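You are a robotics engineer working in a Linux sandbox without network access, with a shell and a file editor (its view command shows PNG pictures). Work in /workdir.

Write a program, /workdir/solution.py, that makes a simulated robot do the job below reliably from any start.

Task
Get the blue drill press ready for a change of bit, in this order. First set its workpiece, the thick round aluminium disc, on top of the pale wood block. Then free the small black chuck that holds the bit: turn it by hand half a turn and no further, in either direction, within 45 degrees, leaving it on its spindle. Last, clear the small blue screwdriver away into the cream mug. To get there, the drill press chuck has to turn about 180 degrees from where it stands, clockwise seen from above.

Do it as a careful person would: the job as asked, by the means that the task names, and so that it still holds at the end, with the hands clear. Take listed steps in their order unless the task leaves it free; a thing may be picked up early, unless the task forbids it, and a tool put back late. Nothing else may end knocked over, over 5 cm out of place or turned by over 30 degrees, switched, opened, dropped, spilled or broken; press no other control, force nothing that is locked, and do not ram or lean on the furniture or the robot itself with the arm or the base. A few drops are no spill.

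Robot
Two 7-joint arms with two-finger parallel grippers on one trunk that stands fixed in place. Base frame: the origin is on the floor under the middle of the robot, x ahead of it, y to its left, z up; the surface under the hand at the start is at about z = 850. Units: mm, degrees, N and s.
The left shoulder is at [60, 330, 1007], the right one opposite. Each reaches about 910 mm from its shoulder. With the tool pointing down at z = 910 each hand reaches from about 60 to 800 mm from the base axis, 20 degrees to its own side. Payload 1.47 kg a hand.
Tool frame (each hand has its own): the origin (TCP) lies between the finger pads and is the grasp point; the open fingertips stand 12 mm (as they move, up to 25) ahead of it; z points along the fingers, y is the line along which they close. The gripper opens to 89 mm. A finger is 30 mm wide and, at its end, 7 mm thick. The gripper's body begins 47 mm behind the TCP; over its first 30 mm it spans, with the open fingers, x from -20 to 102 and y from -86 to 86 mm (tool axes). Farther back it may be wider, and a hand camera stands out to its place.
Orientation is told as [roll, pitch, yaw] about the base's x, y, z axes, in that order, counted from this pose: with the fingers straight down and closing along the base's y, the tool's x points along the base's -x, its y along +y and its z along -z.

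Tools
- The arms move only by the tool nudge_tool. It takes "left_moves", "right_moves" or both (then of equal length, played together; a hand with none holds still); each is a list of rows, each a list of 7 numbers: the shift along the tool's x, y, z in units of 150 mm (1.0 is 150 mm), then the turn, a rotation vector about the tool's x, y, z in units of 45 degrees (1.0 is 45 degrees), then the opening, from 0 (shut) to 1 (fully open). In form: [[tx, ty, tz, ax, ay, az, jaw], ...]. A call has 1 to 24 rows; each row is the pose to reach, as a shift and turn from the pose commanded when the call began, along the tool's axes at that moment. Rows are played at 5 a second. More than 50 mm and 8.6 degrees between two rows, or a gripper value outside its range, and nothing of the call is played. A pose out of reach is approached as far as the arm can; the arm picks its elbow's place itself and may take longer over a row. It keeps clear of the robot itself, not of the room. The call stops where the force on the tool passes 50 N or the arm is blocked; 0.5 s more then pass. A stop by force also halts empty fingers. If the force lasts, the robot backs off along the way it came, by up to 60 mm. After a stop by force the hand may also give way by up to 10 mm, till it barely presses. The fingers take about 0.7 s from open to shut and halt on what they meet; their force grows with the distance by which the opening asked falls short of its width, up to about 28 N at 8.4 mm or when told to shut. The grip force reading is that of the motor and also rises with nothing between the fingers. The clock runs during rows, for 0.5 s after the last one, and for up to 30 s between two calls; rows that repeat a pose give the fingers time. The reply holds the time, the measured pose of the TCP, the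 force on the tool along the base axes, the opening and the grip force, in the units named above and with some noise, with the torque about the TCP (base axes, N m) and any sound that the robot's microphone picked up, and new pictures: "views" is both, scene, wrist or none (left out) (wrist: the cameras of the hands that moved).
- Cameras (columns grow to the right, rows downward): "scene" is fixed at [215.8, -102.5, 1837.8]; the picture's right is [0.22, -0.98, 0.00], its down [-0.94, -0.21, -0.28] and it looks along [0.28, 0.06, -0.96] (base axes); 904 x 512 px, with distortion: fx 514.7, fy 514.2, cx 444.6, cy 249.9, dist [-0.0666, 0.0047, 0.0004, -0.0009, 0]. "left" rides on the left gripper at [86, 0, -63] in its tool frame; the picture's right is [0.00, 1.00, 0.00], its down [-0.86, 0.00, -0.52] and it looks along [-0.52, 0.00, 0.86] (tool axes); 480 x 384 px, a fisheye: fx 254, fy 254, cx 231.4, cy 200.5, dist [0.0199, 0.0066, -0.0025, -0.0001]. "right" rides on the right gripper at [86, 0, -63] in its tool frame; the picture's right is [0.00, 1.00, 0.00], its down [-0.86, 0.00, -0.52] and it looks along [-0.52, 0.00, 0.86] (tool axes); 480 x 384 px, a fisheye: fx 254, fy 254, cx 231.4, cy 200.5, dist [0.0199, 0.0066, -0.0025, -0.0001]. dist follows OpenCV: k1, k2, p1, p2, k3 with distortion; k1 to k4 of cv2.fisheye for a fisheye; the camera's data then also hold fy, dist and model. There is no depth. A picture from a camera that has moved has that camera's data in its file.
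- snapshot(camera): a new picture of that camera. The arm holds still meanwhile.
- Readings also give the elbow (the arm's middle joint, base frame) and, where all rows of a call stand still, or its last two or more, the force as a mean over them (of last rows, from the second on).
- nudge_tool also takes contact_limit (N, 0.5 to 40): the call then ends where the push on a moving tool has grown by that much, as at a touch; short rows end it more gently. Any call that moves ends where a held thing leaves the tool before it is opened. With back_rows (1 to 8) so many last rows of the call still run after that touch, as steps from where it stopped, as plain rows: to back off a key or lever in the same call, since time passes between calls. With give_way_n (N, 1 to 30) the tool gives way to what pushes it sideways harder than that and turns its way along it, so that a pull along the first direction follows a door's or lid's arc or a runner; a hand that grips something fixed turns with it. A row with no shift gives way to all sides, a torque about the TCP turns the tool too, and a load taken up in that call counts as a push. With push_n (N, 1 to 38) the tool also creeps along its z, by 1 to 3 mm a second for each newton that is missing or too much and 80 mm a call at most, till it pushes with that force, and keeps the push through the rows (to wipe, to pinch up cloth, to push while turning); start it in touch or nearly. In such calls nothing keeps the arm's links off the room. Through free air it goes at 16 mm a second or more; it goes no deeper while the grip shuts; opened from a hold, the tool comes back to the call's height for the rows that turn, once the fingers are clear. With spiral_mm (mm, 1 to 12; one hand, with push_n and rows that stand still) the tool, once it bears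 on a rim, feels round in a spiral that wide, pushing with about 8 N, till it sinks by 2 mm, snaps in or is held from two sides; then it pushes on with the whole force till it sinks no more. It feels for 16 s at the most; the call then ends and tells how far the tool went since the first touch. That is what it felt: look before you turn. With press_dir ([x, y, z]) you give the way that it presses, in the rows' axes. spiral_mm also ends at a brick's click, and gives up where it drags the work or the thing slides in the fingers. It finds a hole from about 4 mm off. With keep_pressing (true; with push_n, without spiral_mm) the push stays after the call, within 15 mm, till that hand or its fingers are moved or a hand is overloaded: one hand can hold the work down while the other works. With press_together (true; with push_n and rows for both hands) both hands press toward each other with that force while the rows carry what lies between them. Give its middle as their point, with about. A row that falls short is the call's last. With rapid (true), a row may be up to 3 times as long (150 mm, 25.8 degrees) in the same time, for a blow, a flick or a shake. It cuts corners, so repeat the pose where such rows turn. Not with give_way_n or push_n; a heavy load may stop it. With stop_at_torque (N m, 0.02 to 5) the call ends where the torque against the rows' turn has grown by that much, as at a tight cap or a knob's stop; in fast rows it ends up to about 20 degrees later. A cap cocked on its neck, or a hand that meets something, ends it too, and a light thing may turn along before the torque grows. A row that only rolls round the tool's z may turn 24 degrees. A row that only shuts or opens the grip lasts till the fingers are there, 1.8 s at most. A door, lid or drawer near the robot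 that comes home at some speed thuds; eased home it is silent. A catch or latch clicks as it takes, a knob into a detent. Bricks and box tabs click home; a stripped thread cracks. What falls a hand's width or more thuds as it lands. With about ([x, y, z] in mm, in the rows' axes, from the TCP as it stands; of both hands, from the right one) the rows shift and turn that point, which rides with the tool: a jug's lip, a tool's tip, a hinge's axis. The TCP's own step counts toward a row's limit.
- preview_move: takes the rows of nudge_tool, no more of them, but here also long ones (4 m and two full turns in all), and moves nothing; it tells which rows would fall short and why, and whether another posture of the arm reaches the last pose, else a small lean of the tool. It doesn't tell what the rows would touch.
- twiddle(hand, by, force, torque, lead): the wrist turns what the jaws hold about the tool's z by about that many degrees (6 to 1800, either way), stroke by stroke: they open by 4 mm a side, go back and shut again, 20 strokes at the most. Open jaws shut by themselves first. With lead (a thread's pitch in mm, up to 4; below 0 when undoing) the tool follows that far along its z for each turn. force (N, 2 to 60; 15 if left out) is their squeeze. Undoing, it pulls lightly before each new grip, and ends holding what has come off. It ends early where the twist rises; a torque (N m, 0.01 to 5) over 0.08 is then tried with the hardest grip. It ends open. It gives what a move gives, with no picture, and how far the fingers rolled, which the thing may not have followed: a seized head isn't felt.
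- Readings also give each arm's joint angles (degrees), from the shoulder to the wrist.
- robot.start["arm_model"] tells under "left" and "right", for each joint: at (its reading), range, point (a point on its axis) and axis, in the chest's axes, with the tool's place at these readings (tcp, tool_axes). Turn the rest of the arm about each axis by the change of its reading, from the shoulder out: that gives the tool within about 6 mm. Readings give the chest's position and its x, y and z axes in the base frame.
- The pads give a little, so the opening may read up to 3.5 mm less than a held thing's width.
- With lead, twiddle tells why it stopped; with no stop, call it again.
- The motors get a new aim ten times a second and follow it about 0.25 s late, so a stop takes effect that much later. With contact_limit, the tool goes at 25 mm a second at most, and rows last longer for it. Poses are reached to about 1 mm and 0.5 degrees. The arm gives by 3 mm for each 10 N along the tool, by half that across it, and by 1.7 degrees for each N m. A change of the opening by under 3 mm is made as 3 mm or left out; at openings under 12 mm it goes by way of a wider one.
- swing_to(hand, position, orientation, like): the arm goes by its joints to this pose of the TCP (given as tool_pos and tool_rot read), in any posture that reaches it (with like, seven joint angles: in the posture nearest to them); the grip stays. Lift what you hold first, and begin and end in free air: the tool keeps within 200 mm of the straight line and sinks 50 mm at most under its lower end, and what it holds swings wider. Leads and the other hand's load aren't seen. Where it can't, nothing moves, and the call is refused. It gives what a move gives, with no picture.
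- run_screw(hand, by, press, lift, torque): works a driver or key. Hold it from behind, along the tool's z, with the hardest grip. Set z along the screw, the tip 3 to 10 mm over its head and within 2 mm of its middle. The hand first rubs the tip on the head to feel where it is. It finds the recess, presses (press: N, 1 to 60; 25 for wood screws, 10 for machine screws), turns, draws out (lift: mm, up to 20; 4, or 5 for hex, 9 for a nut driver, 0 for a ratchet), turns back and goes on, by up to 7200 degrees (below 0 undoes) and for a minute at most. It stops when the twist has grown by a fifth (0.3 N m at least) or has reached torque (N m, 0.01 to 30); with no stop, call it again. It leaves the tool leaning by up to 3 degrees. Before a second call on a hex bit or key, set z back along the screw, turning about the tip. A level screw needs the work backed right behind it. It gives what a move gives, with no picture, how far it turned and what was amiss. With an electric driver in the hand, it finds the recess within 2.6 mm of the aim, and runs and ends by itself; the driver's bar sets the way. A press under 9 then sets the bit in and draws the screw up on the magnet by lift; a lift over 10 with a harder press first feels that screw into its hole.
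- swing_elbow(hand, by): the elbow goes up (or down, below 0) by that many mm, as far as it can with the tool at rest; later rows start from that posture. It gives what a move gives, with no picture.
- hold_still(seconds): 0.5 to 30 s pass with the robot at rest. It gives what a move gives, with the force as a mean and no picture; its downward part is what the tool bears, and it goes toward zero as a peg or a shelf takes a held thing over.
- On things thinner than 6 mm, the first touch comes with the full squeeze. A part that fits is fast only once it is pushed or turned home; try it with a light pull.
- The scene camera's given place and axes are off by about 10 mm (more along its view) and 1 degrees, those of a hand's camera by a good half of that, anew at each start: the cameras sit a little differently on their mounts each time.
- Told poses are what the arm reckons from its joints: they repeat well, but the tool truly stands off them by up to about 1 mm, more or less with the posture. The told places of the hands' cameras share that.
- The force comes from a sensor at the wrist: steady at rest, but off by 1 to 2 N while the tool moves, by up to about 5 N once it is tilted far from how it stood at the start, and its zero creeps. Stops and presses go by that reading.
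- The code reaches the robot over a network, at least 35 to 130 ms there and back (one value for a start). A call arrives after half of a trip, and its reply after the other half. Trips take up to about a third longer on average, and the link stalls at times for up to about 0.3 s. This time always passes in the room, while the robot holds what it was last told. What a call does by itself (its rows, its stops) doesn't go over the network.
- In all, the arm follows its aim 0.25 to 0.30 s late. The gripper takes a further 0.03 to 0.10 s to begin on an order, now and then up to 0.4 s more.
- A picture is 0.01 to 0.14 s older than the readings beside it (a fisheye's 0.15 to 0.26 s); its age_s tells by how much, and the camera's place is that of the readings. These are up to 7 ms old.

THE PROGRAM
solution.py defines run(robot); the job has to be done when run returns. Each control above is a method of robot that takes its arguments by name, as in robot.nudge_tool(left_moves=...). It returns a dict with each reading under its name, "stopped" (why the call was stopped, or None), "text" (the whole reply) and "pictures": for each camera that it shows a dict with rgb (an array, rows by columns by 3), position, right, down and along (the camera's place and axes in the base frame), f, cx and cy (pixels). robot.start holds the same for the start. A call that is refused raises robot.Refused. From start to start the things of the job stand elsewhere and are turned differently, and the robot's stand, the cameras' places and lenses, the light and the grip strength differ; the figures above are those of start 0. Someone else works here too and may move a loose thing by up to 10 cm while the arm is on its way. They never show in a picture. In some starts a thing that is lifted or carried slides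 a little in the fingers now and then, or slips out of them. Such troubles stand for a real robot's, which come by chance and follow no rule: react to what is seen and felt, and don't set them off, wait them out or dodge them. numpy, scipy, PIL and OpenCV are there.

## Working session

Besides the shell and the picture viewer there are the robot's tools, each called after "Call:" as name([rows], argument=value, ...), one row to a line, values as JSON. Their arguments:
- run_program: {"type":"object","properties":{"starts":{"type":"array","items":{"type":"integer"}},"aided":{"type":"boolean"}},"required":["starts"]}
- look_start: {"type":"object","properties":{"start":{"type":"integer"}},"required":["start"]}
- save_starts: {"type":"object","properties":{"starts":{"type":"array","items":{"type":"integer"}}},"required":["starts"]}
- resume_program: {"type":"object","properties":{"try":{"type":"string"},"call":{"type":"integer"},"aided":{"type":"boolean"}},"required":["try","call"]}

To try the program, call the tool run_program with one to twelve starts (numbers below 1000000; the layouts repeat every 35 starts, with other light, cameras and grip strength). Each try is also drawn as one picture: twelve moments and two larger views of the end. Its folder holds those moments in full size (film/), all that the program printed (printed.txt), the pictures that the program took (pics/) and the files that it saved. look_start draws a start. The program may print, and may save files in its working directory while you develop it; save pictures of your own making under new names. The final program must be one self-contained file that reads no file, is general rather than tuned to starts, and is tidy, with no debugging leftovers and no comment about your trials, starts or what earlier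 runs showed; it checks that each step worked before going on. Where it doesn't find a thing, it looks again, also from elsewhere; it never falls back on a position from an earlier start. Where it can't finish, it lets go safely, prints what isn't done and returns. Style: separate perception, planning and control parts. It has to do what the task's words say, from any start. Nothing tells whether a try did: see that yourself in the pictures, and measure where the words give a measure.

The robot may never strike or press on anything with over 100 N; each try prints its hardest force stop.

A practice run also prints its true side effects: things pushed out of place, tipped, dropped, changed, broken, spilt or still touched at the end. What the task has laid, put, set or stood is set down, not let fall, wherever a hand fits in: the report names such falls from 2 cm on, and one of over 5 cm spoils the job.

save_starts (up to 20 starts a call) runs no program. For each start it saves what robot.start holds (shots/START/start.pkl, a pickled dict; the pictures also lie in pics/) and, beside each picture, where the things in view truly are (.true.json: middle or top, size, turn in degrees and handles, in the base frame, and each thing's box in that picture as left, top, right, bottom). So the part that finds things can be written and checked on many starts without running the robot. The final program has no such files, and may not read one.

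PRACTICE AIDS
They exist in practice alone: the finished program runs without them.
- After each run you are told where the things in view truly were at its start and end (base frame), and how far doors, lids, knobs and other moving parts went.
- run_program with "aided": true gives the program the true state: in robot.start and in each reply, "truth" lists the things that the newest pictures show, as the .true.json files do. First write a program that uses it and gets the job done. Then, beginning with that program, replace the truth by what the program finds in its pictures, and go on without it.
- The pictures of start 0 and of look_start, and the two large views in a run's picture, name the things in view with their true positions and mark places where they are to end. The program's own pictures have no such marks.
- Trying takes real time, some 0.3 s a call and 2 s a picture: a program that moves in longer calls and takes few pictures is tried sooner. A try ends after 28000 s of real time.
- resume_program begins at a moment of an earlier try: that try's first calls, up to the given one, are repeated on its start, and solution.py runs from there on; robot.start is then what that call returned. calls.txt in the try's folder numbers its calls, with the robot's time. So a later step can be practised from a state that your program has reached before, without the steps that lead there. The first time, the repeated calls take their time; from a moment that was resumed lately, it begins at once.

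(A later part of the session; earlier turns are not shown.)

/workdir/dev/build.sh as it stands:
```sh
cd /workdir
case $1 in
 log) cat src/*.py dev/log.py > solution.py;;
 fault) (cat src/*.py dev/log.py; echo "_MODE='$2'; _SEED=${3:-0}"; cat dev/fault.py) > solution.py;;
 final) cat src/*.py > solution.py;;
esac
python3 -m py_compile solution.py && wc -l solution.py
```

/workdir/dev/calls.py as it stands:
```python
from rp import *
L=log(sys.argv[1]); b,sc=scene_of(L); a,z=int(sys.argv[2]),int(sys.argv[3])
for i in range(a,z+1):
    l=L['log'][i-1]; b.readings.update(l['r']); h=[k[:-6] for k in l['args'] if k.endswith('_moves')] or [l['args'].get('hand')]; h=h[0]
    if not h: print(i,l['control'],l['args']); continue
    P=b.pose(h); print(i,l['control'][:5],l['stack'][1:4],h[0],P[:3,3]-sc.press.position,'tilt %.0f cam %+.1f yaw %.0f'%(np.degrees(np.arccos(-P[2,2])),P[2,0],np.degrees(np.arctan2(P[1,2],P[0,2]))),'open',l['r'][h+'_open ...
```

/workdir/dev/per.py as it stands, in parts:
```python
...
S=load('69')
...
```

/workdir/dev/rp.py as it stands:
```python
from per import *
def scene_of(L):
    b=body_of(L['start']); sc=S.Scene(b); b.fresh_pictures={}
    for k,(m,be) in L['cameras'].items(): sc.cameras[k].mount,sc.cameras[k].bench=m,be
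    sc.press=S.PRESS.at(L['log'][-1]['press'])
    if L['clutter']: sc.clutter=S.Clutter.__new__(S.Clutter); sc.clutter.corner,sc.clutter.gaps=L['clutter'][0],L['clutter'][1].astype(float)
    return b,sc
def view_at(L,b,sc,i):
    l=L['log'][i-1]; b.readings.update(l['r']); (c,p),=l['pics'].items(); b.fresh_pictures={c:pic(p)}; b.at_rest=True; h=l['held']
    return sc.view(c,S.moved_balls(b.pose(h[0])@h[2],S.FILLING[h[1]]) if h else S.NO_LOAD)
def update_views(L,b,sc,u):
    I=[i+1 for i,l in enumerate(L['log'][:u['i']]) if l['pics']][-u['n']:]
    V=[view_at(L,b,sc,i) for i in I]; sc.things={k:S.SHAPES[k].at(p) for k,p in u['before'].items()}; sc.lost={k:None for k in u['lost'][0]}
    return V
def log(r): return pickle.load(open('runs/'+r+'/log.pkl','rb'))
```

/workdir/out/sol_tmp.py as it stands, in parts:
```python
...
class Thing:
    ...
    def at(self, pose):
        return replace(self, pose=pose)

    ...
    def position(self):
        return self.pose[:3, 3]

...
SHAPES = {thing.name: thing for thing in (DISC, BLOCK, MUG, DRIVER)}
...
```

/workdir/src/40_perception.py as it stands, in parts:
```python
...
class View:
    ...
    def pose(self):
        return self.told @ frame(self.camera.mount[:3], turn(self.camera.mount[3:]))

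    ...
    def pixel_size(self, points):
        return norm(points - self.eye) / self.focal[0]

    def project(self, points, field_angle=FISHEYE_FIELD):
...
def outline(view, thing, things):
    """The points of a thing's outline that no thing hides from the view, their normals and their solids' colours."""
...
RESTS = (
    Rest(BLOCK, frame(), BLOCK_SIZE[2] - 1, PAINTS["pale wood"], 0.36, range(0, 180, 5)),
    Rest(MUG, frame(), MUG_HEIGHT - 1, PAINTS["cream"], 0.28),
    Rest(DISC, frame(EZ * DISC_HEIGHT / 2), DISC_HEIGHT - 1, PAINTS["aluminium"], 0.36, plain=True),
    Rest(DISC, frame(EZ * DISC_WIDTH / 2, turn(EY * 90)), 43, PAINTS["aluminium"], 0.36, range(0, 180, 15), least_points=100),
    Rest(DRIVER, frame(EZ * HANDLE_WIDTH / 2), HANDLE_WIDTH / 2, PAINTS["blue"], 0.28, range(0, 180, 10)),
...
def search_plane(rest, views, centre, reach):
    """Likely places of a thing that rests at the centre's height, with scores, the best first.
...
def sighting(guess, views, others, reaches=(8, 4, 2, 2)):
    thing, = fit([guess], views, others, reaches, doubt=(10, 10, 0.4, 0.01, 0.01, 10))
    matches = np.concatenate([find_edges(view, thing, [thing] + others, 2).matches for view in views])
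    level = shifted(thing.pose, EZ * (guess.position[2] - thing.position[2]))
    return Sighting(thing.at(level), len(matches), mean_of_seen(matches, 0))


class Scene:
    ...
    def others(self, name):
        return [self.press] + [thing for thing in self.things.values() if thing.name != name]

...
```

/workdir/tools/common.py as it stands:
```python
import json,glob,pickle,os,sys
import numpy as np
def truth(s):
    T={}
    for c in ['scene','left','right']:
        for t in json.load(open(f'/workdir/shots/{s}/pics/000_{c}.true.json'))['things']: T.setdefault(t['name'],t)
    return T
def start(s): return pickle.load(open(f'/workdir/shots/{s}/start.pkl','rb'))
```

```bash
cd /workdir && export OMP_NUM_THREADS=1 && cat dev/lib.py dev/k5.py && (timeout 560 python3 dev/feas.py dpath 6 1 runs/014_* runs/021_* > out/f_dpath.txt 2>&1 &) ; timeout 560 python3 dev/feas.py block 4 1 runs/014_* runs/021_* runs/015_start{1,8,9,10} > out/f_block.txt 2>&1; sleep 5; cat out/f_dpath.txt out/f_block.txt
```

```text
import sys,glob,types; sys.path[:0]=['/workdir/tools']
from common import *
def source(upto='99'): return ''.join(open(f).read() for f in sorted(glob.glob('/workdir/src/*.py')) if os.path.basename(f)[:2]<=upto)
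def load(upto='99'):
    m=types.ModuleType('sol'); sys.modules['sol']=m; open('/tmp/sol_%d.py'%os.getpid(),'w').write(source(upto)); exec(compile(source(upto),'/tmp/sol_%d.py'%os.getpid(),'exec'),m.__dict__); return m
def true_things(S,T):
    if isinstance(T,list): T={t['name']:t for t in T}
    o={}
    def u(t): a=np.radians(t['yaw']); return np.array([np.cos(a),np.sin(a),0])
    def foot(t): return np.array([*t['centre'][:2],t['centre'][2]-t['size'][2]/2])
    if 'drill press chuck' in T: o[S.PRESS.name]=S.PRESS.at(S.upright([*T['drill press chuck']['centre'][:2],850]))
    if t:=T.get('aluminium paperweight'): o['disc']=S.DISC.at(S.upright(t['centre']))
    if t:=T.get('wood block'): o['block']=S.BLOCK.at(S.upright(foot(t)+[0,0,.5],t['yaw']))
    if t:=T.get('mug'): o['mug']=S.MUG.at(S.upright(foot(t)-19*u(t)+[0,0,.5],t['yaw']))
    if t:=T.get('trimmer screwdriver'): o['screwdriver']=S.DRIVER.at(S.upright(np.array(t['centre'])-25.5*u(t)-[0,0,.5],t['yaw']))
    return o
from feas import *
for r,name,P in pickle.load(open(f'out/fails_{sys.argv[1]}.pkl','rb')):
    J=job_of(r,'move_disc' if name in('disc','block') else 'stow_driver'); sc=J.scene; sc.things[name]=sc.things[name].at(P); t=time.time(); p=plans_for(J,sys.argv[1])
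    print(r,P[:3,3]-sc.press.position,sc.press.position[0].round(),p if p=='cramped' else (len(p),p and (p[0].hand,p[0].visit.kind,round(S.closing_yaw(p[0].visit.spot)-90),round(p[0].cost,1))),f'{time.time()-t:.0f}s',flush=True)
014_start39 dpath rel [-61. 301.   5.] -87 press [ 791. -131.] gaps {'drill': 99, 'block': 99, 'mug': 32, 'disc': 99} cl 1
014_start39 dpath rel [-77. 255.   5.] 48 press [ 791. -131.] gaps {'drill': 99, 'block': 99, 'mug': 68, 'disc': 99} cl 1
014_start40 dpath rel [-109.  173.    5.] 103 press [ 790. -130.] gaps {'drill': 58, 'block': 99, 'mug': 75, 'disc': 99} cl 1
014_start40 dpath rel [-144.  167.    5.] -133 press [ 790. -130.] gaps {'drill': 99, 'block': 99, 'mug': 99, 'disc': 99} cl 1
014_start41 dpath rel [-184.  286.    5.] 161 press [ 639. -179.] gaps {'drill': 99, 'block': 99, 'mug': 7, 'disc': 99} cl 1
014_start42 dpath rel [-203.  338.    5.] -73 press [ 639. -180.] gaps {'drill': 99, 'block': 99, 'mug': 14, 'disc': 99} cl 39
014_start42 dpath rel [-163.  233.    5.] 35 press [ 639. -180.] gaps {'drill': 99, 'block': 99, 'mug': 20, 'disc': 99} cl 1
014_start42 dpath rel [-158.  282.    5.] 139 press [ 639. -180.] gaps {'drill': 99, 'block': 99, 'mug': 2, 'disc': 99} cl 20
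014_start45 dpath rel [-128.  290.    5.] -31 press [690. -30.] gaps {'drill': 99, 'block': 99, 'mug': 4, 'disc': 99} cl 1
014_start46 dpath rel [-118.  303.    5.] 159 press [690. -80.] gaps {'drill': 99, 'block': 99, 'mug': 29, 'disc': 99} cl 1
021_start47 dpath rel [-154.  243.    5.] 18 press [841. -81.] gaps {'drill': 99, 'block': 99, 'mug': 38, 'disc': 99} cl 1
021_start48 dpath rel [-110.  277.    5.] 47 press [740. -79.] gaps {'drill': 99, 'block': 99, 'mug': 24, 'disc': 99} cl 1
block total 88 bad 0 cramped 0
```

```bash
cd /workdir && export OMP_NUM_THREADS=1 && sleep 60; cat out/f_dpath.txt | tail -5; pgrep -af feas; (timeout 500 python3 dev/feas.py mug 4 1 runs/014_* runs/021_* runs/015_start{1,8,9,10} > out/f_mug.txt 2>&1 &) ; timeout 500 python3 dev/feas.py screwdriver 4 1 runs/014_* runs/021_* runs/015_start{1,8,9,10} > out/f_sd.txt 2>&1; cat out/f_mug.txt out/f_sd.txt
```

```text
021_start50 dpath rel [-190.   69.    5.] 175 press [740.  22.] gaps {'drill': 76, 'block': 93, 'mug': 17, 'disc': 99} cl 138
021_start51 dpath rel [-86. 303.   5.] -117 press [ 640. -180.] gaps {'drill': 99, 'block': 99, 'mug': 14, 'disc': 99} cl 1
021_start52 dpath rel [-281.  302.    5.] 84 press [740. -80.] gaps {'drill': 99, 'block': 99, 'mug': 68, 'disc': 99} cl 1
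021_start52 dpath rel [-175.  360.    5.] -61 press [740. -80.] gaps {'drill': 99, 'block': 99, 'mug': 10, 'disc': 99} cl 37
dpath total 108 bad 18 cramped 21
014_start39 screwdriver rel [-17. 223.   5.] -175 press [ 791. -131.] gaps {'drill': 99, 'block': 99, 'mug': 99, 'disc': 99} cl 3
014_start40 screwdriver rel [-124.  -82.    5.] 145 press [ 790. -130.] gaps {'drill': 20, 'block': 3, 'mug': 99, 'disc': 40} cl 222
014_start41 screwdriver rel [-200.  192.    5.] 80 press [ 639. -179.] gaps {'drill': 99, 'block': 91, 'mug': 17, 'disc': 99} cl 60
021_start50 screwdriver rel [-98. -68.   5.] 91 press [740.  22.] gaps {'drill': 12, 'block': 72, 'mug': 99, 'disc': 99} cl 183
021_start50 screwdriver rel [-96. -54.   5.] 91 press [740.  22.] gaps {'drill': 10, 'block': 74, 'mug': 99, 'disc': 99} cl 169
screwdriver total 88 bad 5 cramped 7
```

```bash
cd /workdir && sleep 30; cat out/f_mug.txt; pgrep -af feas; bash dev/build.sh fault "drop_disc stop" 5
```

```text
mug total 88 bad 0 cramped 12
2110 solution.py
```

Call:
run_program(starts=[18,19,22,24,28,29,30,31,33,34])

```text
start 18: the program ran to its end; ended at 176 s after 118 calls; force stops 0; side effects: none; picture: runs/024_start18/film.png
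truly, at the start (base frame, mm): aluminium paperweight middle [640.0, 20.0, 897.0], turned 90.0 degrees; wood block middle [442.0, -199.0, 871.0], turned 0.0 degrees; drill press chuck middle [640.0, 20.0, 1002.0], turned to 0.0 degrees (shut 0.0, open 360.0); trimmer screwdriver middle [609.0, 170.0, 856.0], turned 53.0 degrees; mug middle [705.0, 183.0, 897.0], turned -91.0 degrees; drill press power switch middle [588.0, 20.0, 1142.0], turned to -24.0 degrees (shut -24.0, open 24.0); drill press feed handle middle [602.0, -10.0, 1060.0], slid to -0.0 (shut 0.0, open 52.0); pliers middle [358.0, 382.0, 858.0], turned 95.0 degrees
truly, at the end (base frame, mm): aluminium paperweight middle [444.0, -200.0, 905.0], turned 32.0 degrees; wood block middle [442.0, -199.0, 871.0], turned 0.0 degrees; drill press chuck middle [640.0, 20.0, 1002.0], turned to 0.0 degrees (shut 0.0, open 360.0); trimmer screwdriver middle [609.0, 170.0, 856.0], turned 53.0 degrees; mug middle [705.0, 183.0, 897.0], turned -91.0 degrees; wire offcut middle [401.0, 480.0, 852.0], turned -105.0 degrees; brass tip cleaner middle [480.0, 540.0, 870.0], turned 90.0 degrees; pliers middle [358.0, 382.0, 858.0], turned 95.0 degrees; soldering iron middle [574.0, 630.0, 895.0], turned 0.0 degrees; soldering iron cord middle [489.0, 699.0, 858.0]
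truly, parts that move: drill press chuck turns from 0 (shut) to 360 (open) degrees: 0 at the start, 0 to 0 on the way, 0 at the end; drill press power switch turns from -24 (shut) to 24 (open) degrees: -24 at the start, -24 to -24 on the way, -24 at the end; drill press feed handle slides from 0 (shut) to 52 (open) mm: -0 at the start, -0 to -0 on the way, -0 at the end; hot air stand heat knob turns from 65 (shut) to 205 (open) degrees: 65 at the start, 65 to 65 on the way, 65 at the end; hot air stand power switch turns from -24 (shut) to 24 (open) degrees: -24 at the start, -24 to -24 on the way, -24 at the end
  moved 59 disc [-29.  -6.   0.]
move_disc: the disc has moved
  FAULT drop disc 74 [-194. -110.   91.]
move_disc: the disc slipped out
  found 85 disc [444. -88. 862.]
  gleam 0.63
Done.
calls 118 cpu 32 turned 0

start 19: the program ran to its end; ended at 648 s after 432 calls; force stops 0; side effects: puck tipped; wood block  was pushed out of place; puck was dropped, not set down; picture: runs/024_start19/film.png
truly, at the start (base frame, mm): aluminium paperweight middle [640.0, -130.0, 897.0], turned 90.0 degrees; wood block middle [434.0, -326.0, 871.0], turned 71.0 degrees; drill press chuck middle [640.0, -130.0, 1002.0], turned to 0.0 degrees (shut 0.0, open 360.0); trimmer screwdriver middle [455.0, -160.0, 856.0], turned -146.0 degrees; mug middle [501.0, 274.0, 897.0], turned 152.0 degrees; drill press power switch middle [589.0, -130.0, 1142.0], turned to -24.0 degrees (shut -24.0, open 24.0); drill press feed handle middle [602.0, -159.0, 1060.0], slid to -0.0 (shut 0.0, open 52.0); pliers middle [357.0, 232.0, 858.0], turned 95.0 degrees; jack adapter middle [529.0, 95.0, 854.0], turned 127.0 degrees; wire offcut middle [401.0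, 331.0, 852.0], turned -105.0 degrees
truly, at the end (base frame, mm): aluminium paperweight middle [408.0, -193.0, 875.0], turned -27.0 degrees; wood block middle [382.0, -312.0, 871.0], turned 66.0 degrees; drill press chuck middle [640.0, -130.0, 1002.0], turned to 0.0 degrees (shut 0.0, open 360.0); trimmer screwdriver middle [452.0, -156.0, 856.0], turned -163.0 degrees; mug middle [501.0, 274.0, 897.0], turned 152.0 degrees; duster middle [351.0, 703.0, 851.0], its own corners [[420.0, 628.0, 851.0], [414.0, 776.0, 852.0], [286.0, 775.0, 851.0], [293.0, 627.0, 851.0]], 100% lying open; soldering iron cord middle [489.0, 549.0, 858.0]; board holder middle [500.0, 710.0, 877.0], turned -90.0 degrees
truly, parts that move: drill press chuck turns from 0 (shut) to 360 (open) degrees: 0 at the start, 0 to 0 on the way, 0 at the end; drill press power switch turns from -24 (shut) to 24 (open) degrees: -24 at the start, -24 to -24 on the way, -24 at the end; drill press feed handle slides from 0 (shut) to 52 (open) mm: -0 at the start, -0 to -0 on the way, -0 at the end; soldering station heat knob turns from 65 (shut) to 205 (open) degrees: 65 at the start, 65 to 65 on the way, 65 at the end; hot air stand heat knob turns from 65 (shut) to 205 (open) degrees: 65 at the start, 65 to 65 on the way, 65 at the end; hot air stand power switch turns from -24 (shut) to 24 (open) degrees: -24 at the start, -24 to -24 on the way, -24 at the end
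  FAULT drop disc 69 [-192.  -96.   91.]
move_disc: the disc slipped out
  moved 80 block [-51.  13.   0.]
move_disc: the disc is not to be found
move_disc: the disc is not to be found
move_disc: the disc is not to be found
move_disc: the disc is not to be found
move_disc: the disc is not to be found
move_disc: the disc is not to be found
move_disc: the disc is not to be found
move_disc: the disc is not to be found
move_disc: the disc is not to be found
Not done: set the disc on the block; turn the chuck half a turn; put the screwdriver into the mug; check that all still holds
calls 432 cpu 156 turned 0

start 22: the program ran to its end; ended at 161 s after 109 calls; force stops 0; side effects: none; picture: runs/024_start22/film.png
truly, at the start (base frame, mm): aluminium paperweight middle [740.0, -180.0, 897.0], turned 90.0 degrees; wood block middle [464.0, -253.0, 871.0], turned -105.0 degrees; drill press chuck middle [740.0, -180.0, 1002.0], turned to 0.0 degrees (shut 0.0, open 360.0); trimmer screwdriver middle [712.0, -30.0, 856.0], turned 15.0 degrees; mug middle [573.0, 211.0, 897.0], turned 68.0 degrees; pliers middle [457.0, 182.0, 858.0], turned 95.0 degrees; drill press power switch middle [689.0, -180.0, 1142.0], turned to -24.0 degrees (shut -24.0, open 24.0); wire offcut middle [501.0, 281.0, 852.0], turned -105.0 degrees; drill press feed handle middle [702.0, -209.0, 1060.0], slid to -0.0 (shut 0.0, open 52.0); jack adapter middle [629.0, 45.0, 854.0], turned 127.0 degrees
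truly, at the end (base frame, mm): aluminium paperweight middle [466.0, -253.0, 905.0], turned 32.0 degrees; wood block middle [464.0, -253.0, 871.0], turned -105.0 degrees; drill press chuck middle [740.0, -180.0, 1002.0], turned to 0.0 degrees (shut 0.0, open 360.0); trimmer screwdriver middle [712.0, -30.0, 856.0], turned 15.0 degrees; mug middle [573.0, 211.0, 897.0], turned 68.0 degrees; duster middle [451.0, 653.0, 851.0], its own corners [[520.0, 578.0, 851.0], [514.0, 726.0, 852.0], [386.0, 725.0, 851.0], [393.0, 577.0, 851.0]], 100% lying open
truly, parts that move: drill press chuck turns from 0 (shut) to 360 (open) degrees: 0 at the start, 0 to 0 on the way, 0 at the end; drill press power switch turns from -24 (shut) to 24 (open) degrees: -24 at the start, -24 to -24 on the way, -24 at the end; drill press feed handle slides from 0 (shut) to 52 (open) mm: -0 at the start, -0 to -0 on the way, -0 at the end; hot air stand heat knob turns from 65 (shut) to 205 (open) degrees: 65 at the start, 65 to 65 on the way, 65 at the end; hot air stand power switch turns from -24 (shut) to 24 (open) degrees: -24 at the start, -24 to -24 on the way, -24 at the end
  FAULT drop disc 67 [-254.  -11.   94.]
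move_disc: the disc slipped out
  found 78 disc [ 485. -188.  905.]
  gleam 0.54
Done.
calls 109 cpu 29 turned 0

start 24: the program ran to its end; ended at 169 s after 111 calls; force stops 0; side effects: none; picture: runs/024_start24/film.png
truly, at the start (base frame, mm): aluminium paperweight middle [640.0, 20.0, 897.0], turned 90.0 degrees; wood block middle [387.0, -145.0, 871.0], turned 165.0 degrees; drill press chuck middle [640.0, 20.0, 1002.0], turned to 0.0 degrees (shut 0.0, open 360.0); trimmer screwdriver middle [464.0, 148.0, 856.0], turned 33.0 degrees; mug middle [467.0, 371.0, 897.0], turned -154.0 degrees; drill press power switch middle [588.0, 20.0, 1142.0], turned to -24.0 degrees (shut -24.0, open 24.0); drill press feed handle middle [602.0, -9.0, 1060.0], slid to -0.0 (shut 0.0, open 52.0); pliers middle [357.0, 382.0, 858.0], turned 95.0 degrees; jack adapter middle [529.0, 245.0, 854.0], turned 127.0 degrees
truly, at the end (base frame, mm): aluminium paperweight middle [387.0, -146.0, 905.0], turned 37.0 degrees; wood block middle [387.0, -145.0, 871.0], turned 165.0 degrees; drill press chuck middle [640.0, 20.0, 1002.0], turned to 0.0 degrees (shut 0.0, open 360.0); trimmer screwdriver middle [464.0, 148.0, 856.0], turned 33.0 degrees; mug middle [467.0, 371.0, 897.0], turned -154.0 degrees; wire offcut middle [401.0, 481.0, 852.0], turned -105.0 degrees; brass tip cleaner middle [480.0, 540.0, 870.0], turned 90.0 degrees; pliers middle [357.0, 382.0, 858.0], turned 95.0 degrees; soldering iron middle [573.0, 630.0, 895.0], turned 0.0 degrees; soldering iron cord middle [489.0, 699.0, 858.0]
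truly, parts that move: drill press chuck turns from 0 (shut) to 360 (open) degrees: 0 at the start, 0 to 0 on the way, 0 at the end; drill press power switch turns from -24 (shut) to 24 (open) degrees: -24 at the start, -24 to -24 on the way, -24 at the end; drill press feed handle slides from 0 (shut) to 52 (open) mm: -0 at the start, -0 to -0 on the way, -0 at the end; hot air stand heat knob turns from 65 (shut) to 205 (open) degrees: 65 at the start, 65 to 65 on the way, 65 at the end; hot air stand power switch turns from -24 (shut) to 24 (open) degrees: -24 at the start, -24 to -24 on the way, -24 at the end
  FAULT drop disc 65 [-230.  -79.   93.]
move_disc: the disc slipped out
  found 75 disc [410. -58. 862.]
  gleam 0.38
Done.
calls 111 cpu 28 turned 0

start 28: the program ran to its end; ended at 166 s after 109 calls; force stops 0; side effects: none; picture: runs/024_start28/film.png
truly, at the start (base frame, mm): aluminium paperweight middle [740.0, 20.0, 897.0], turned 90.0 degrees; wood block middle [449.0, -187.0, 871.0], turned 179.0 degrees; drill press chuck middle [740.0, 20.0, 1002.0], turned to 0.0 degrees (shut 0.0, open 360.0); trimmer screwdriver middle [564.0, -6.0, 856.0], turned -70.0 degrees; mug middle [761.0, 183.0, 897.0], turned 135.0 degrees; drill press power switch middle [688.0, 20.0, 1142.0], turned to -24.0 degrees (shut -24.0, open 24.0); pliers middle [457.0, 382.0, 858.0], turned 95.0 degrees; drill press feed handle middle [702.0, -9.0, 1060.0], slid to -0.0 (shut 0.0, open 52.0); jack adapter middle [629.0, 245.0, 854.0], turned 127.0 degrees
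truly, at the end (base frame, mm): aluminium paperweight middle [451.0, -190.0, 905.0], turned 47.0 degrees; wood block middle [449.0, -187.0, 871.0], turned 179.0 degrees; drill press chuck middle [740.0, 20.0, 1002.0], turned to 0.0 degrees (shut 0.0, open 360.0); trimmer screwdriver middle [500.0, -15.0, 856.0], turned -111.0 degrees; mug middle [761.0, 183.0, 897.0], turned 135.0 degrees
truly, parts that move: drill press chuck turns from 0 (shut) to 360 (open) degrees: 0 at the start, 0 to 0 on the way, 0 at the end; drill press power switch turns from -24 (shut) to 24 (open) degrees: -24 at the start, -24 to -24 on the way, -24 at the end; drill press feed handle slides from 0 (shut) to 52 (open) mm: -0 at the start, -0 to -0 on the way, -0 at the end; hot air stand heat knob turns from 65 (shut) to 205 (open) degrees: 65 at the start, 65 to 65 on the way, 65 at the end; hot air stand power switch turns from -24 (shut) to 24 (open) degrees: -24 at the start, -24 to -24 on the way, -24 at the end
  FAULT drop disc 65 [-152.  -23.   79.]
move_disc: the disc slipped out
  moved 75 screwdriver [-47.  -8.   0.]
  found 75 disc [591.   6. 862.]
  gleam 0.56
Done.
calls 109 cpu 28 turned 0

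start 29: the program ran to its end; ended at 322 s after 201 calls; force stops 0; side effects: none; picture: runs/024_start29/film.png
truly, at the start (base frame, mm): aluminium paperweight middle [640.0, 20.0, 897.0], turned 90.0 degrees; wood block middle [431.0, -34.0, 871.0], turned -144.0 degrees; drill press chuck middle [640.0, 20.0, 1002.0], turned to 0.0 degrees (shut 0.0, open 360.0); trimmer screwdriver middle [484.0, 98.0, 856.0], turned 41.0 degrees; mug middle [492.0, 407.0, 897.0], turned 91.0 degrees; drill press power switch middle [588.0, 20.0, 1142.0], turned to -24.0 degrees (shut -24.0, open 24.0); drill press feed handle middle [602.0, -10.0, 1060.0], slid to -0.0 (shut 0.0, open 52.0); pliers middle [358.0, 382.0, 858.0], turned 95.0 degrees; jack adapter middle [529.0, 245.0, 854.0], turned 127.0 degrees
truly, at the end (base frame, mm): aluminium paperweight middle [434.0, -33.0, 905.0], turned -24.0 degrees; wood block middle [431.0, -34.0, 871.0], turned -144.0 degrees; drill press chuck middle [640.0, 20.0, 1002.0], turned to 0.0 degrees (shut 0.0, open 360.0); trimmer screwdriver middle [484.0, 98.0, 856.0], turned 41.0 degrees; mug middle [492.0, 407.0, 897.0], turned 91.0 degrees; wire offcut middle [401.0, 480.0, 852.0], turned -105.0 degrees; brass tip cleaner middle [480.0, 540.0, 870.0], turned 90.0 degrees; pliers middle [358.0, 382.0, 858.0], turned 95.0 degrees; soldering iron middle [574.0, 630.0, 895.0], turned 0.0 degrees; soldering iron cord middle [489.0, 699.0, 858.0]
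truly, parts that move: drill press chuck turns from 0 (shut) to 360 (open) degrees: 0 at the start, 0 to 0 on the way, 0 at the end; drill press power switch turns from -24 (shut) to 24 (open) degrees: -24 at the start, -24 to -24 on the way, -24 at the end; drill press feed handle slides from 0 (shut) to 52 (open) mm: -0 at the start, -0 to -0 on the way, -0 at the end; hot air stand power switch turns from -24 (shut) to 24 (open) degrees: -24 at the start, -24 to -24 on the way, -24 at the end; hot air stand heat knob turns from 65 (shut) to 205 (open) degrees: 65 at the start, 65 to 65 on the way, 65 at the end; top pedestal drawer slides from 0 (shut) to 455 (open) mm: 0 at the start, 0 to 0 on the way, 0 at the end
  FAULT drop disc 66 [-250.  -20.  100.]
move_disc: the disc slipped out
  found 70 disc [355.  45. 862.]
move_disc: the disc slipped out
  found 85 disc [326.  65. 862.]
  gleam 0.04
  gleam 0.03
  gleam 0.01
move_disc: the disc slipped out
  found 152 disc [433. -35. 905.]
  gleam 0.04
  gleam 0.03
  gleam 0.01
  gleam 0.73
Done.
calls 201 cpu 45 turned 0

start 30: the program ran to its end; ended at 239 s after 154 calls; force stops 0; side effects: none; picture: runs/024_start30/film.png
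truly, at the start (base frame, mm): aluminium paperweight middle [840.0, -80.0, 897.0], turned 90.0 degrees; wood block middle [653.0, -316.0, 871.0], turned 172.0 degrees; drill press chuck middle [840.0, -80.0, 1002.0], turned to 0.0 degrees (shut 0.0, open 360.0); trimmer screwdriver middle [665.0, -92.0, 856.0], turned -86.0 degrees; mug middle [688.0, 250.0, 897.0], turned -51.0 degrees; pliers middle [557.0, 282.0, 858.0], turned 95.0 degrees; drill press power switch middle [788.0, -80.0, 1142.0], turned to -24.0 degrees (shut -24.0, open 24.0)
truly, at the end (base frame, mm): aluminium paperweight middle [655.0, -317.0, 905.0], turned 89.0 degrees; wood block middle [653.0, -316.0, 871.0], turned 172.0 degrees; drill press chuck middle [840.0, -80.0, 1002.0], turned to 0.5 degrees (shut 0.0, open 360.0); trimmer screwdriver middle [640.0, 8.0, 856.0], turned 90.0 degrees; mug middle [688.0, 250.0, 897.0], turned -51.0 degrees
truly, parts that move: drill press chuck turns from 0 (shut) to 360 (open) degrees: 0 at the start, 0 to 0.5 on the way, 0.5 at the end; drill press power switch turns from -24 (shut) to 24 (open) degrees: -24 at the start, -24 to -24 on the way, -24 at the end; drill press feed handle slides from 0 (shut) to 52 (open) mm: -0 at the start, -0 to -0 on the way, -0 at the end; hot air stand heat knob turns from 65 (shut) to 205 (open) degrees: 65 at the start, 65 to 65 on the way, 65 at the end; hot air stand power switch turns from -24 (shut) to 24 (open) degrees: -24 at the start, -24 to -24 on the way, -24 at the end; soldering station heat knob turns from 65 (shut) to 205 (open) degrees: 65 at the start, 65 to 65 on the way, 65 at the end; soldering station power switch turns from -24 (shut) to 24 (open) degrees: -24 at the start, -24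 to -24 on the way, -24 at the end
  moved 60 disc [29.  6.  0.]
move_disc: the disc has moved
move_disc: the disc slipped out
  found 85 disc [836. -50. 897.]
  FAULT drop disc 104 [-150.  -49.   81.]
move_disc: the disc slipped out
  moved 115 screwdriver [-23.  50.   0.]
  found 115 disc [ 657. -173.  862.]
  gleam 0.60
Done.
calls 154 cpu 37 turned 0

start 31: the program ran to its end; ended at 190 s after 123 calls; force stops 0; side effects: none; picture: runs/024_start31/film.png
truly, at the start (base frame, mm): aluminium paperweight middle [740.0, 20.0, 897.0], turned 90.0 degrees; wood block middle [510.0, -171.0, 871.0], turned 62.0 degrees; drill press chuck middle [740.0, 20.0, 1002.0], turned to 0.0 degrees (shut 0.0, open 360.0); trimmer screwdriver middle [468.0, -30.0, 856.0], turned -25.0 degrees; mug middle [728.0, 201.0, 897.0], turned -3.0 degrees; drill press power switch middle [688.0, 20.0, 1142.0], turned to -24.0 degrees (shut -24.0, open 24.0); drill press feed handle middle [702.0, -10.0, 1060.0], slid to -0.0 (shut 0.0, open 52.0); pliers middle [458.0, 382.0, 858.0], turned 95.0 degrees; jack adapter middle [629.0, 245.0, 854.0], turned 127.0 degrees
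truly, at the end (base frame, mm): aluminium paperweight middle [513.0, -171.0, 905.0], turned -156.0 degrees; wood block middle [510.0, -171.0, 871.0], turned 62.0 degrees; drill press chuck middle [740.0, 20.0, 1002.0], turned to 0.0 degrees (shut 0.0, open 360.0); trimmer screwdriver middle [468.0, -30.0, 856.0], turned -25.0 degrees; mug middle [728.0, 201.0, 897.0], turned -3.0 degrees
truly, parts that move: drill press chuck turns from 0 (shut) to 360 (open) degrees: 0 at the start, 0 to 0 on the way, 0 at the end; drill press power switch turns from -24 (shut) to 24 (open) degrees: -24 at the start, -24 to -24 on the way, -24 at the end; drill press feed handle slides from 0 (shut) to 52 (open) mm: -0 at the start, -0 to -0 on the way, -0 at the end; hot air stand heat knob turns from 65 (shut) to 205 (open) degrees: 65 at the start, 65 to 65 on the way, 65 at the end; hot air stand power switch turns from -24 (shut) to 24 (open) degrees: -24 at the start, -24 to -24 on the way, -24 at the end
  FAULT drop disc 63 [-73.  28.  65.]
move_disc: the disc slipped out
  found 87 disc [623.  47. 876.]
  gleam 0.63
Done.
calls 123 cpu 28 turned 0

start 33: the program ran to its end; ended at 160 s after 104 calls; force stops 0; side effects: none; picture: runs/024_start33/film.png
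truly, at the start (base frame, mm): aluminium paperweight middle [690.0, -130.0, 897.0], turned 90.0 degrees; wood block middle [463.0, -303.0, 871.0], turned 86.0 degrees; drill press chuck middle [690.0, -130.0, 1002.0], turned to 0.0 degrees (shut 0.0, open 360.0); trimmer screwdriver middle [391.0, -46.0, 856.0], turned 98.0 degrees; mug middle [563.0, 264.0, 897.0], turned -91.0 degrees; drill press power switch middle [639.0, -130.0, 1142.0], turned to -24.0 degrees (shut -24.0, open 24.0); pliers middle [407.0, 232.0, 858.0], turned 95.0 degrees; drill press feed handle middle [652.0, -159.0, 1060.0], slid to -0.0 (shut 0.0, open 52.0); jack adapter middle [579.0, 95.0, 854.0], turned 127.0 degrees; wire offcut middle [451.0, 331.0, 852.0], turned -105.0 degrees
truly, at the end (base frame, mm): aluminium paperweight middle [467.0, -306.0, 905.0], turned 76.0 degrees; wood block middle [463.0, -303.0, 871.0], turned 86.0 degrees; drill press chuck middle [690.0, -130.0, 1002.0], turned to 0.0 degrees (shut 0.0, open 360.0); trimmer screwdriver middle [391.0, -46.0, 856.0], turned 98.0 degrees; mug middle [563.0, 264.0, 897.0], turned -91.0 degrees; duster middle [401.0, 703.0, 851.0], its own corners [[470.0, 628.0, 851.0], [464.0, 776.0, 852.0], [336.0, 775.0, 851.0], [343.0, 627.0, 851.0]], 100% lying open
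truly, parts that move: drill press chuck turns from 0 (shut) to 360 (open) degrees: 0 at the start, 0 to 0 on the way, 0 at the end; drill press power switch turns from -24 (shut) to 24 (open) degrees: -24 at the start, -24 to -24 on the way, -24 at the end; drill press feed handle slides from 0 (shut) to 52 (open) mm: -0 at the start, -0 to -0 on the way, -0 at the end; hot air stand heat knob turns from 65 (shut) to 205 (open) degrees: 65 at the start, 65 to 65 on the way, 65 at the end; soldering station heat knob turns from 65 (shut) to 205 (open) degrees: 65 at the start, 65 to 65 on the way, 65 at the end; hot air stand power switch turns from -24 (shut) to 24 (open) degrees: -24 at the start, -24 to -24 on the way, -24 at the end
  FAULT drop disc 67 [-31.  12.  60.]
move_disc: the right hand fell 68 mm and 4 degrees short (left the tool)
move_disc: the disc slipped out
  found 72 disc [ 660. -124.  897.]
  gleam 0.43
Done.
calls 104 cpu 25 turned 0

start 34: the program ran to its end; ended at 652 s after 457 calls; force stops 0; side effects: puck tipped; picture: runs/024_start34/film.png
truly, at the start (base frame, mm): aluminium paperweight middle [890.0, -30.0, 897.0], turned 90.0 degrees; wood block middle [585.0, -144.0, 871.0], turned 52.0 degrees; drill press chuck middle [890.0, -30.0, 1002.0], turned to 0.0 degrees (shut 0.0, open 360.0); trimmer screwdriver middle [605.0, 166.0, 856.0], turned -105.0 degrees; mug middle [817.0, 102.0, 897.0], turned -166.0 degrees
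truly, at the end (base frame, mm): aluminium paperweight middle [638.0, -64.0, 876.0], turned 142.0 degrees; wood block middle [585.0, -144.0, 871.0], turned 52.0 degrees; drill press chuck middle [890.0, -30.0, 1002.0], turned to 0.0 degrees (shut 0.0, open 360.0); trimmer screwdriver middle [605.0, 166.0, 856.0], turned -105.0 degrees; mug middle [817.0, 102.0, 897.0], turned -166.0 degrees
truly, parts that move: drill press chuck turns from 0 (shut) to 360 (open) degrees: 0 at the start, 0 to 0 on the way, 0 at the end; drill press power switch turns from -24 (shut) to 24 (open) degrees: -24 at the start, -24 to -24 on the way, -24 at the end; drill press feed handle slides from 0 (shut) to 52 (open) mm: -0 at the start, -0 to -0 on the way, -0 at the end; hot air stand heat knob turns from 65 (shut) to 205 (open) degrees: 65 at the start, 65 to 65 on the way, 65 at the end; hot air stand power switch turns from -24 (shut) to 24 (open) degrees: -24 at the start, -24 to -24 on the way, -24 at the end; top pedestal drawer slides from 0 (shut) to 455 (open) mm: 0 at the start, 0 to 0 on the way, 0 at the end
  FAULT drop disc 74 [-265.  -44.   72.]
move_disc: the disc slipped out
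move_disc: the disc is not to be found
move_disc: the disc is not to be found
move_disc: the disc is not to be found
move_disc: the disc is not to be found
move_disc: the disc is not to be found
move_disc: the disc is not to be found
move_disc: the disc is not to be found
move_disc: the disc is not to be found
move_disc: the disc is not to be found
Not done: set the disc on the block; turn the chuck half a turn; put the screwdriver into the mug; check that all still holds
calls 457 cpu 153 turned 0
```

View /workdir/runs/024_start19/film.png

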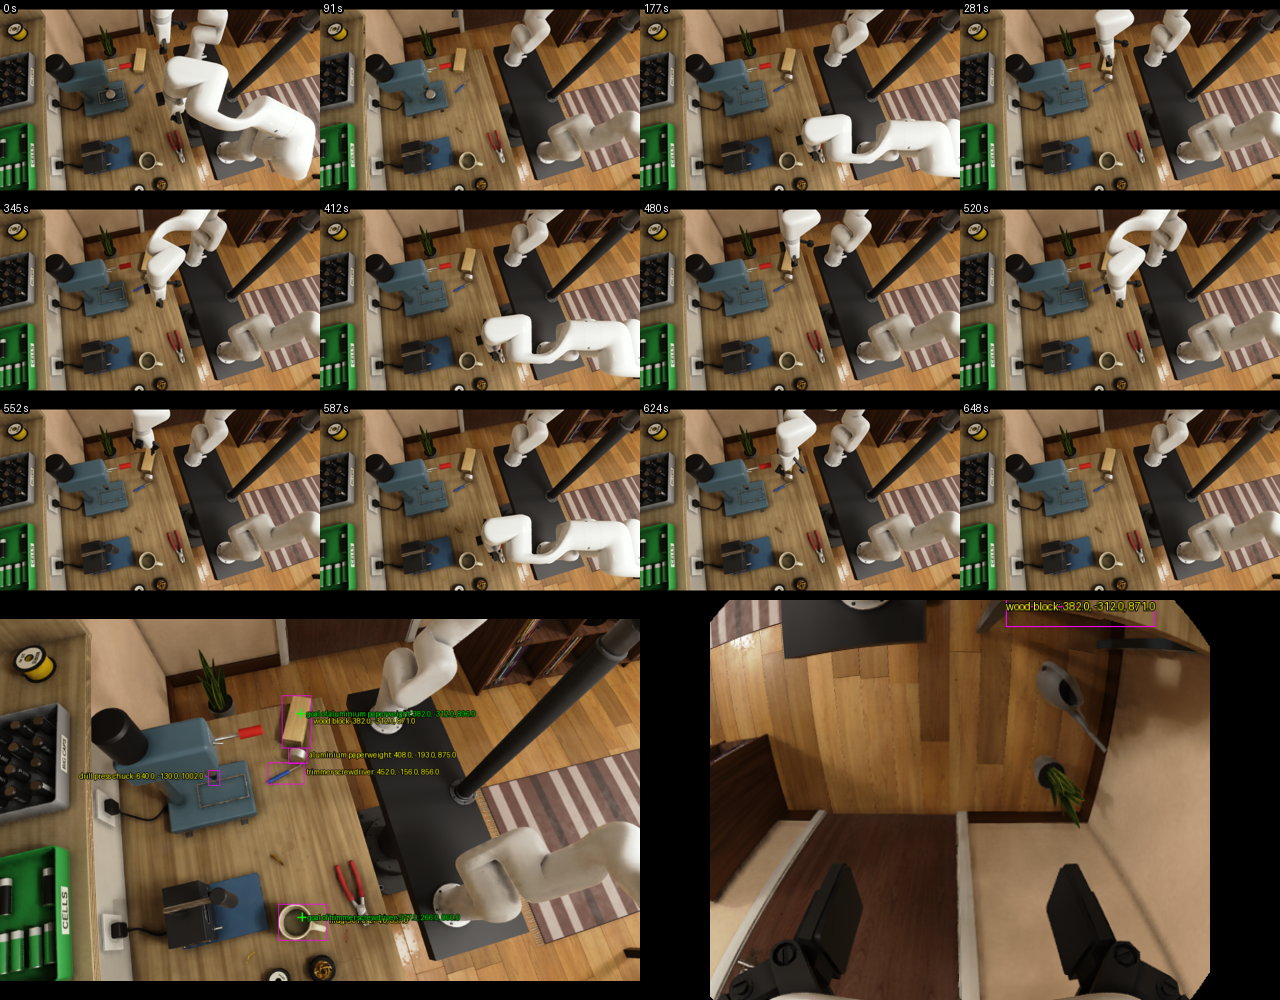

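```bash
cd /workdir && export OMP_NUM_THREADS=1 && python3 dev/calls.py 024_start19 60 82 | cut -c1-200;  python3 dev/calls.py 024_start34 70 80 | cut -c1-200
cat > dev/d2.py <<'E'
from rp import *
# search replay around a true place: run x y z  -> candidates per update
r=sys.argv[1]; T=np.array(list(map(float,sys.argv[2:5]))); L=log(r); b,sc=scene_of(L); ims=[]; n=0
for u in L['up']:
    if 'disc' in u['lost'][1] and u['stack'][0]=='find' and n<int(sys.argv[5]):
        n+=1; V=update_views(L,b,sc,u); O=sc.others('disc'); sc.things={k:S.SHAPES[k].at(p) for k,p in u['after'].items()}; O=sc.others('disc')
        rest=S.replace(S.RESTS[3],least_score=0.1)
        C=S.search_plane(rest,V,np.array([*T[:2],850]),(80,80))[:2]
        print(u['i'],len(V),[(round(float(s),2),t.position[:2],round(np.degrees(np.arctan2(t.pose[1,2],t.pose[0,2]))),(k:=S.sighting(t,V,O)).points,round(float(k.match),2)) for s,t in C])
        for v in V[-2:-1] if len(V)>1 else V:
            F=v.image; g=F[...,0]-(F[...,1]+F[...,2])/3; im=np.nan_to_num(np.exp(np.dstack([g+F[...,1],g,g+F[...,2]]))-6,nan=60).clip(0,255).astype(np.uint8)
            c=v.project(T); h=float(np.clip(90/v.pixel_size(T),45,200)); k=200/h
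            im=cv2.warpAffine(im,np.array([[k,0,200-k*c[0]],[0,k,200-k*c[1]]]),(400,400),flags=cv2.INTER_CUBIC)
            for s,t in C[:1]:
                t=S.sighting(t,V,O).thing
                for q in v.project(S.outline(v,t,[t]+O)[0]): cv2.circle(im,tuple(np.round(((q-c)*k+200)*8).astype(int)),6,(0,255,0),-1,cv2.LINE_AA,3)
            ims.append(im)
while len(ims)%4: ims.append(ims[0]*0)
cv2.imwrite(f'out/{r}.png',np.concatenate([np.concatenate(ims[i:i+4],1) for i in range(0,len(ims),4)])[...,::-1])
E
python3 dev/d2.py 024_start19 408 -193 875 8; python3 dev/d2.py 024_start34 638 -64 876 8
python3 -c "
import cv2,numpy as np
cv2.imwrite('out/a.png',np.concatenate([cv2.imread('out/024_start19.png'),cv2.imread('out/024_start34.png')]))"
```

```text
60 snapshot {'camera': 'right'}
61 snapshot {'camera': 'scene'}
62 nudge ['glide', 'reach', 'advance'] r [-40.   15.  101.3] tilt 50 cam -0.8 yaw -20 open 78.0 F [-0.1 -0.1 -0.2]  t98
63 hold_still {'seconds': 0.5}
64 snapshot {'camera': 'right'}
65 snapshot {'camera': 'scene'}
66 nudge ['glide', 'reach', 'grip'] r [-6.7  3.  66.9] tilt 50 cam -0.8 yaw -20 open 78.0 F [ 0.  -0.3 -0.2]  t103
67 nudge ['grip', 'pick', 'bring'] r [-6.9  3.3 67.2] tilt 50 cam -0.8 yaw -20 open 51.2 F [ 0.3 -0.2  0. ]  t104
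68 nudge ['glide', 'reach', 'advance'] r [-100.7   37.2   89.3] tilt 50 cam -0.8 yaw -20 open 51.2 F [ 0.2 -0.4 -1.3]  t108
69 nudge ['glide', 'reach', 'advance'] r [-197.3  -90.3  111.2] tilt 50 cam -0.8 yaw -48 open 51.2 F [ 0.  -0.4 -1.5]  t112
70 nudge ['reach', 'advance', 'carry'] r [-195.8  -91.8  110.5] tilt 50 cam -0.8 yaw -39 open 57.1 F [-0.1 -0.2  0. ]  t114
71 nudge ['reach', 'advance', 'carry'] r [-195.8  -91.8  110.5] tilt 50 cam -0.8 yaw -39 open 0.0 F [ 0.  -0.3 -0.2]  t116
72 hold_still {'seconds': 0.5}
73 snapshot {'camera': 'scene'}
74 nudge ['travel', 'enter', '_enter'] r [-195.8  -91.8  110.5] tilt 50 cam -0.8 yaw -39 open 88.7 F [ 0.1 -0.4 -0.2]  t120
75 swing ['travel', 'enter', '_enter'] r [-211.2 -119.4  134.4] tilt 37 cam -0.6 yaw -52 open 88.7 F [ 0.  -0.1 -0.1]  t121
76 swing ['travel', 'enter', '_enter'] r [-237.2 -118.4  156.7] tilt 20 cam -0.2 yaw -63 open 88.7 F [-0.3  0.  -0.2]  t123
77 swing ['travel', 'enter', '_enter'] r [-264.2  -91.5  194.9] tilt 0 cam -0.0 yaw -56 open 88.7 F [-0.2 -0.2 -0.2]  t124
78 hold_still {'seconds': 0.5}
79 snapshot {'camera': 'right'}
80 snapshot {'camera': 'scene'}
81 swing ['travel', 'enter', '_enter'] r [-258.6  -99.2  194.9] tilt 0 cam -0.0 yaw -44 open 88.7 F [-0.2 -0.4 -0.2]  t129
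82 swing ['travel', 'enter', '_enter'] r [-254.9 -106.7  195.1] tilt 0 cam -0.0 yaw -73 open 88.7 F [-0.3 -0.2 -0.1]  t131
70 snapshot {'camera': 'scene'}
71 nudge ['glide', 'reach', 'grip'] r [-17.7  -0.8  62.9] tilt 70 cam +0.9 yaw 0 open 78.0 F [ 0.1 -0.2  0. ]  t107
72 nudge ['grip', 'pick', 'bring'] r [-17.9  -0.9  62.4] tilt 70 cam +0.9 yaw 0 open 52.1 F [ 0.2 -0.4 -0.1]  t108
73 nudge ['glide', 'reach', 'advance'] r [-117.3   -1.2   85.3] tilt 70 cam +0.9 yaw 0 open 52.1 F [ 0.4 -0.1 -1.2]  t111
74 nudge ['glide', 'reach', 'advance'] r [-280.6  -39.7   87.3] tilt 70 cam +0.9 yaw -17 open 52.1 F [ 0.6  0.  -1.3]  t115
75 nudge ['reach', 'advance', 'carry'] r [-288.9  -38.    90.4] tilt 72 cam +0.9 yaw -20 open 57.2 F [ 0.3  0.1 -0.2]  t117
76 nudge ['reach', 'advance', 'carry'] r [-288.9  -38.    90.4] tilt 72 cam +0.9 yaw -20 open 0.0 F [ 0.4  0.1 -0.2]  t118
77 hold_still {'seconds': 0.5}
78 snapshot {'camera': 'scene'}
79 nudge ['travel', 'park', 'enter'] r [-288.9  -38.    90.4] tilt 72 cam +0.9 yaw -20 open 88.3 F [ 0.3  0.2 -0.2]  t122
80 swing ['travel', 'park', 'enter'] r [-308.8 -403.4  216.3] tilt 69 cam +0.9 yaw -76 open 88.3 F [0.4 0.5 0.4]  t124
73 1 [(0.1, array([ 460., -135.]), 105, 39, 0.36)]
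80 2 [(0.33, array([ 408., -193.]), 60, 119, 0.89)]
90 4 [(0.31, array([ 408., -193.]), 60, 230, 0.91)]
99 6 [(0.34, array([ 406., -193.]), 60, 342, 0.9)]
104 8 [(0.34, array([ 406., -193.]), 60, 462, 0.9)]
108 10 [(0.34, array([ 406., -193.]), 60, 534, 0.89)]
114 12 [(0.35, array([ 406., -193.]), 60, 573, 0.89)]
115 1 [(0.46, array([ 404., -193.]), 60, 38, 0.96)]
78 1 []
87 2 [(0.31, array([638., -60.]), 60, 68, 0.95)]
94 4 [(0.32, array([638., -60.]), 60, 120, 0.9)]
103 6 [(0.27, array([638., -62.]), 60, 193, 0.92)]
108 8 [(0.29, array([638., -60.]), 60, 258, 0.92)]
115 10 [(0.28, array([638., -62.]), 60, 366, 0.91)]
119 12 [(0.3, array([638., -62.]), 60, 400, 0.92)]
120 1 [(0.41, array([642., -64.]), 45, 33, 0.89)]
```

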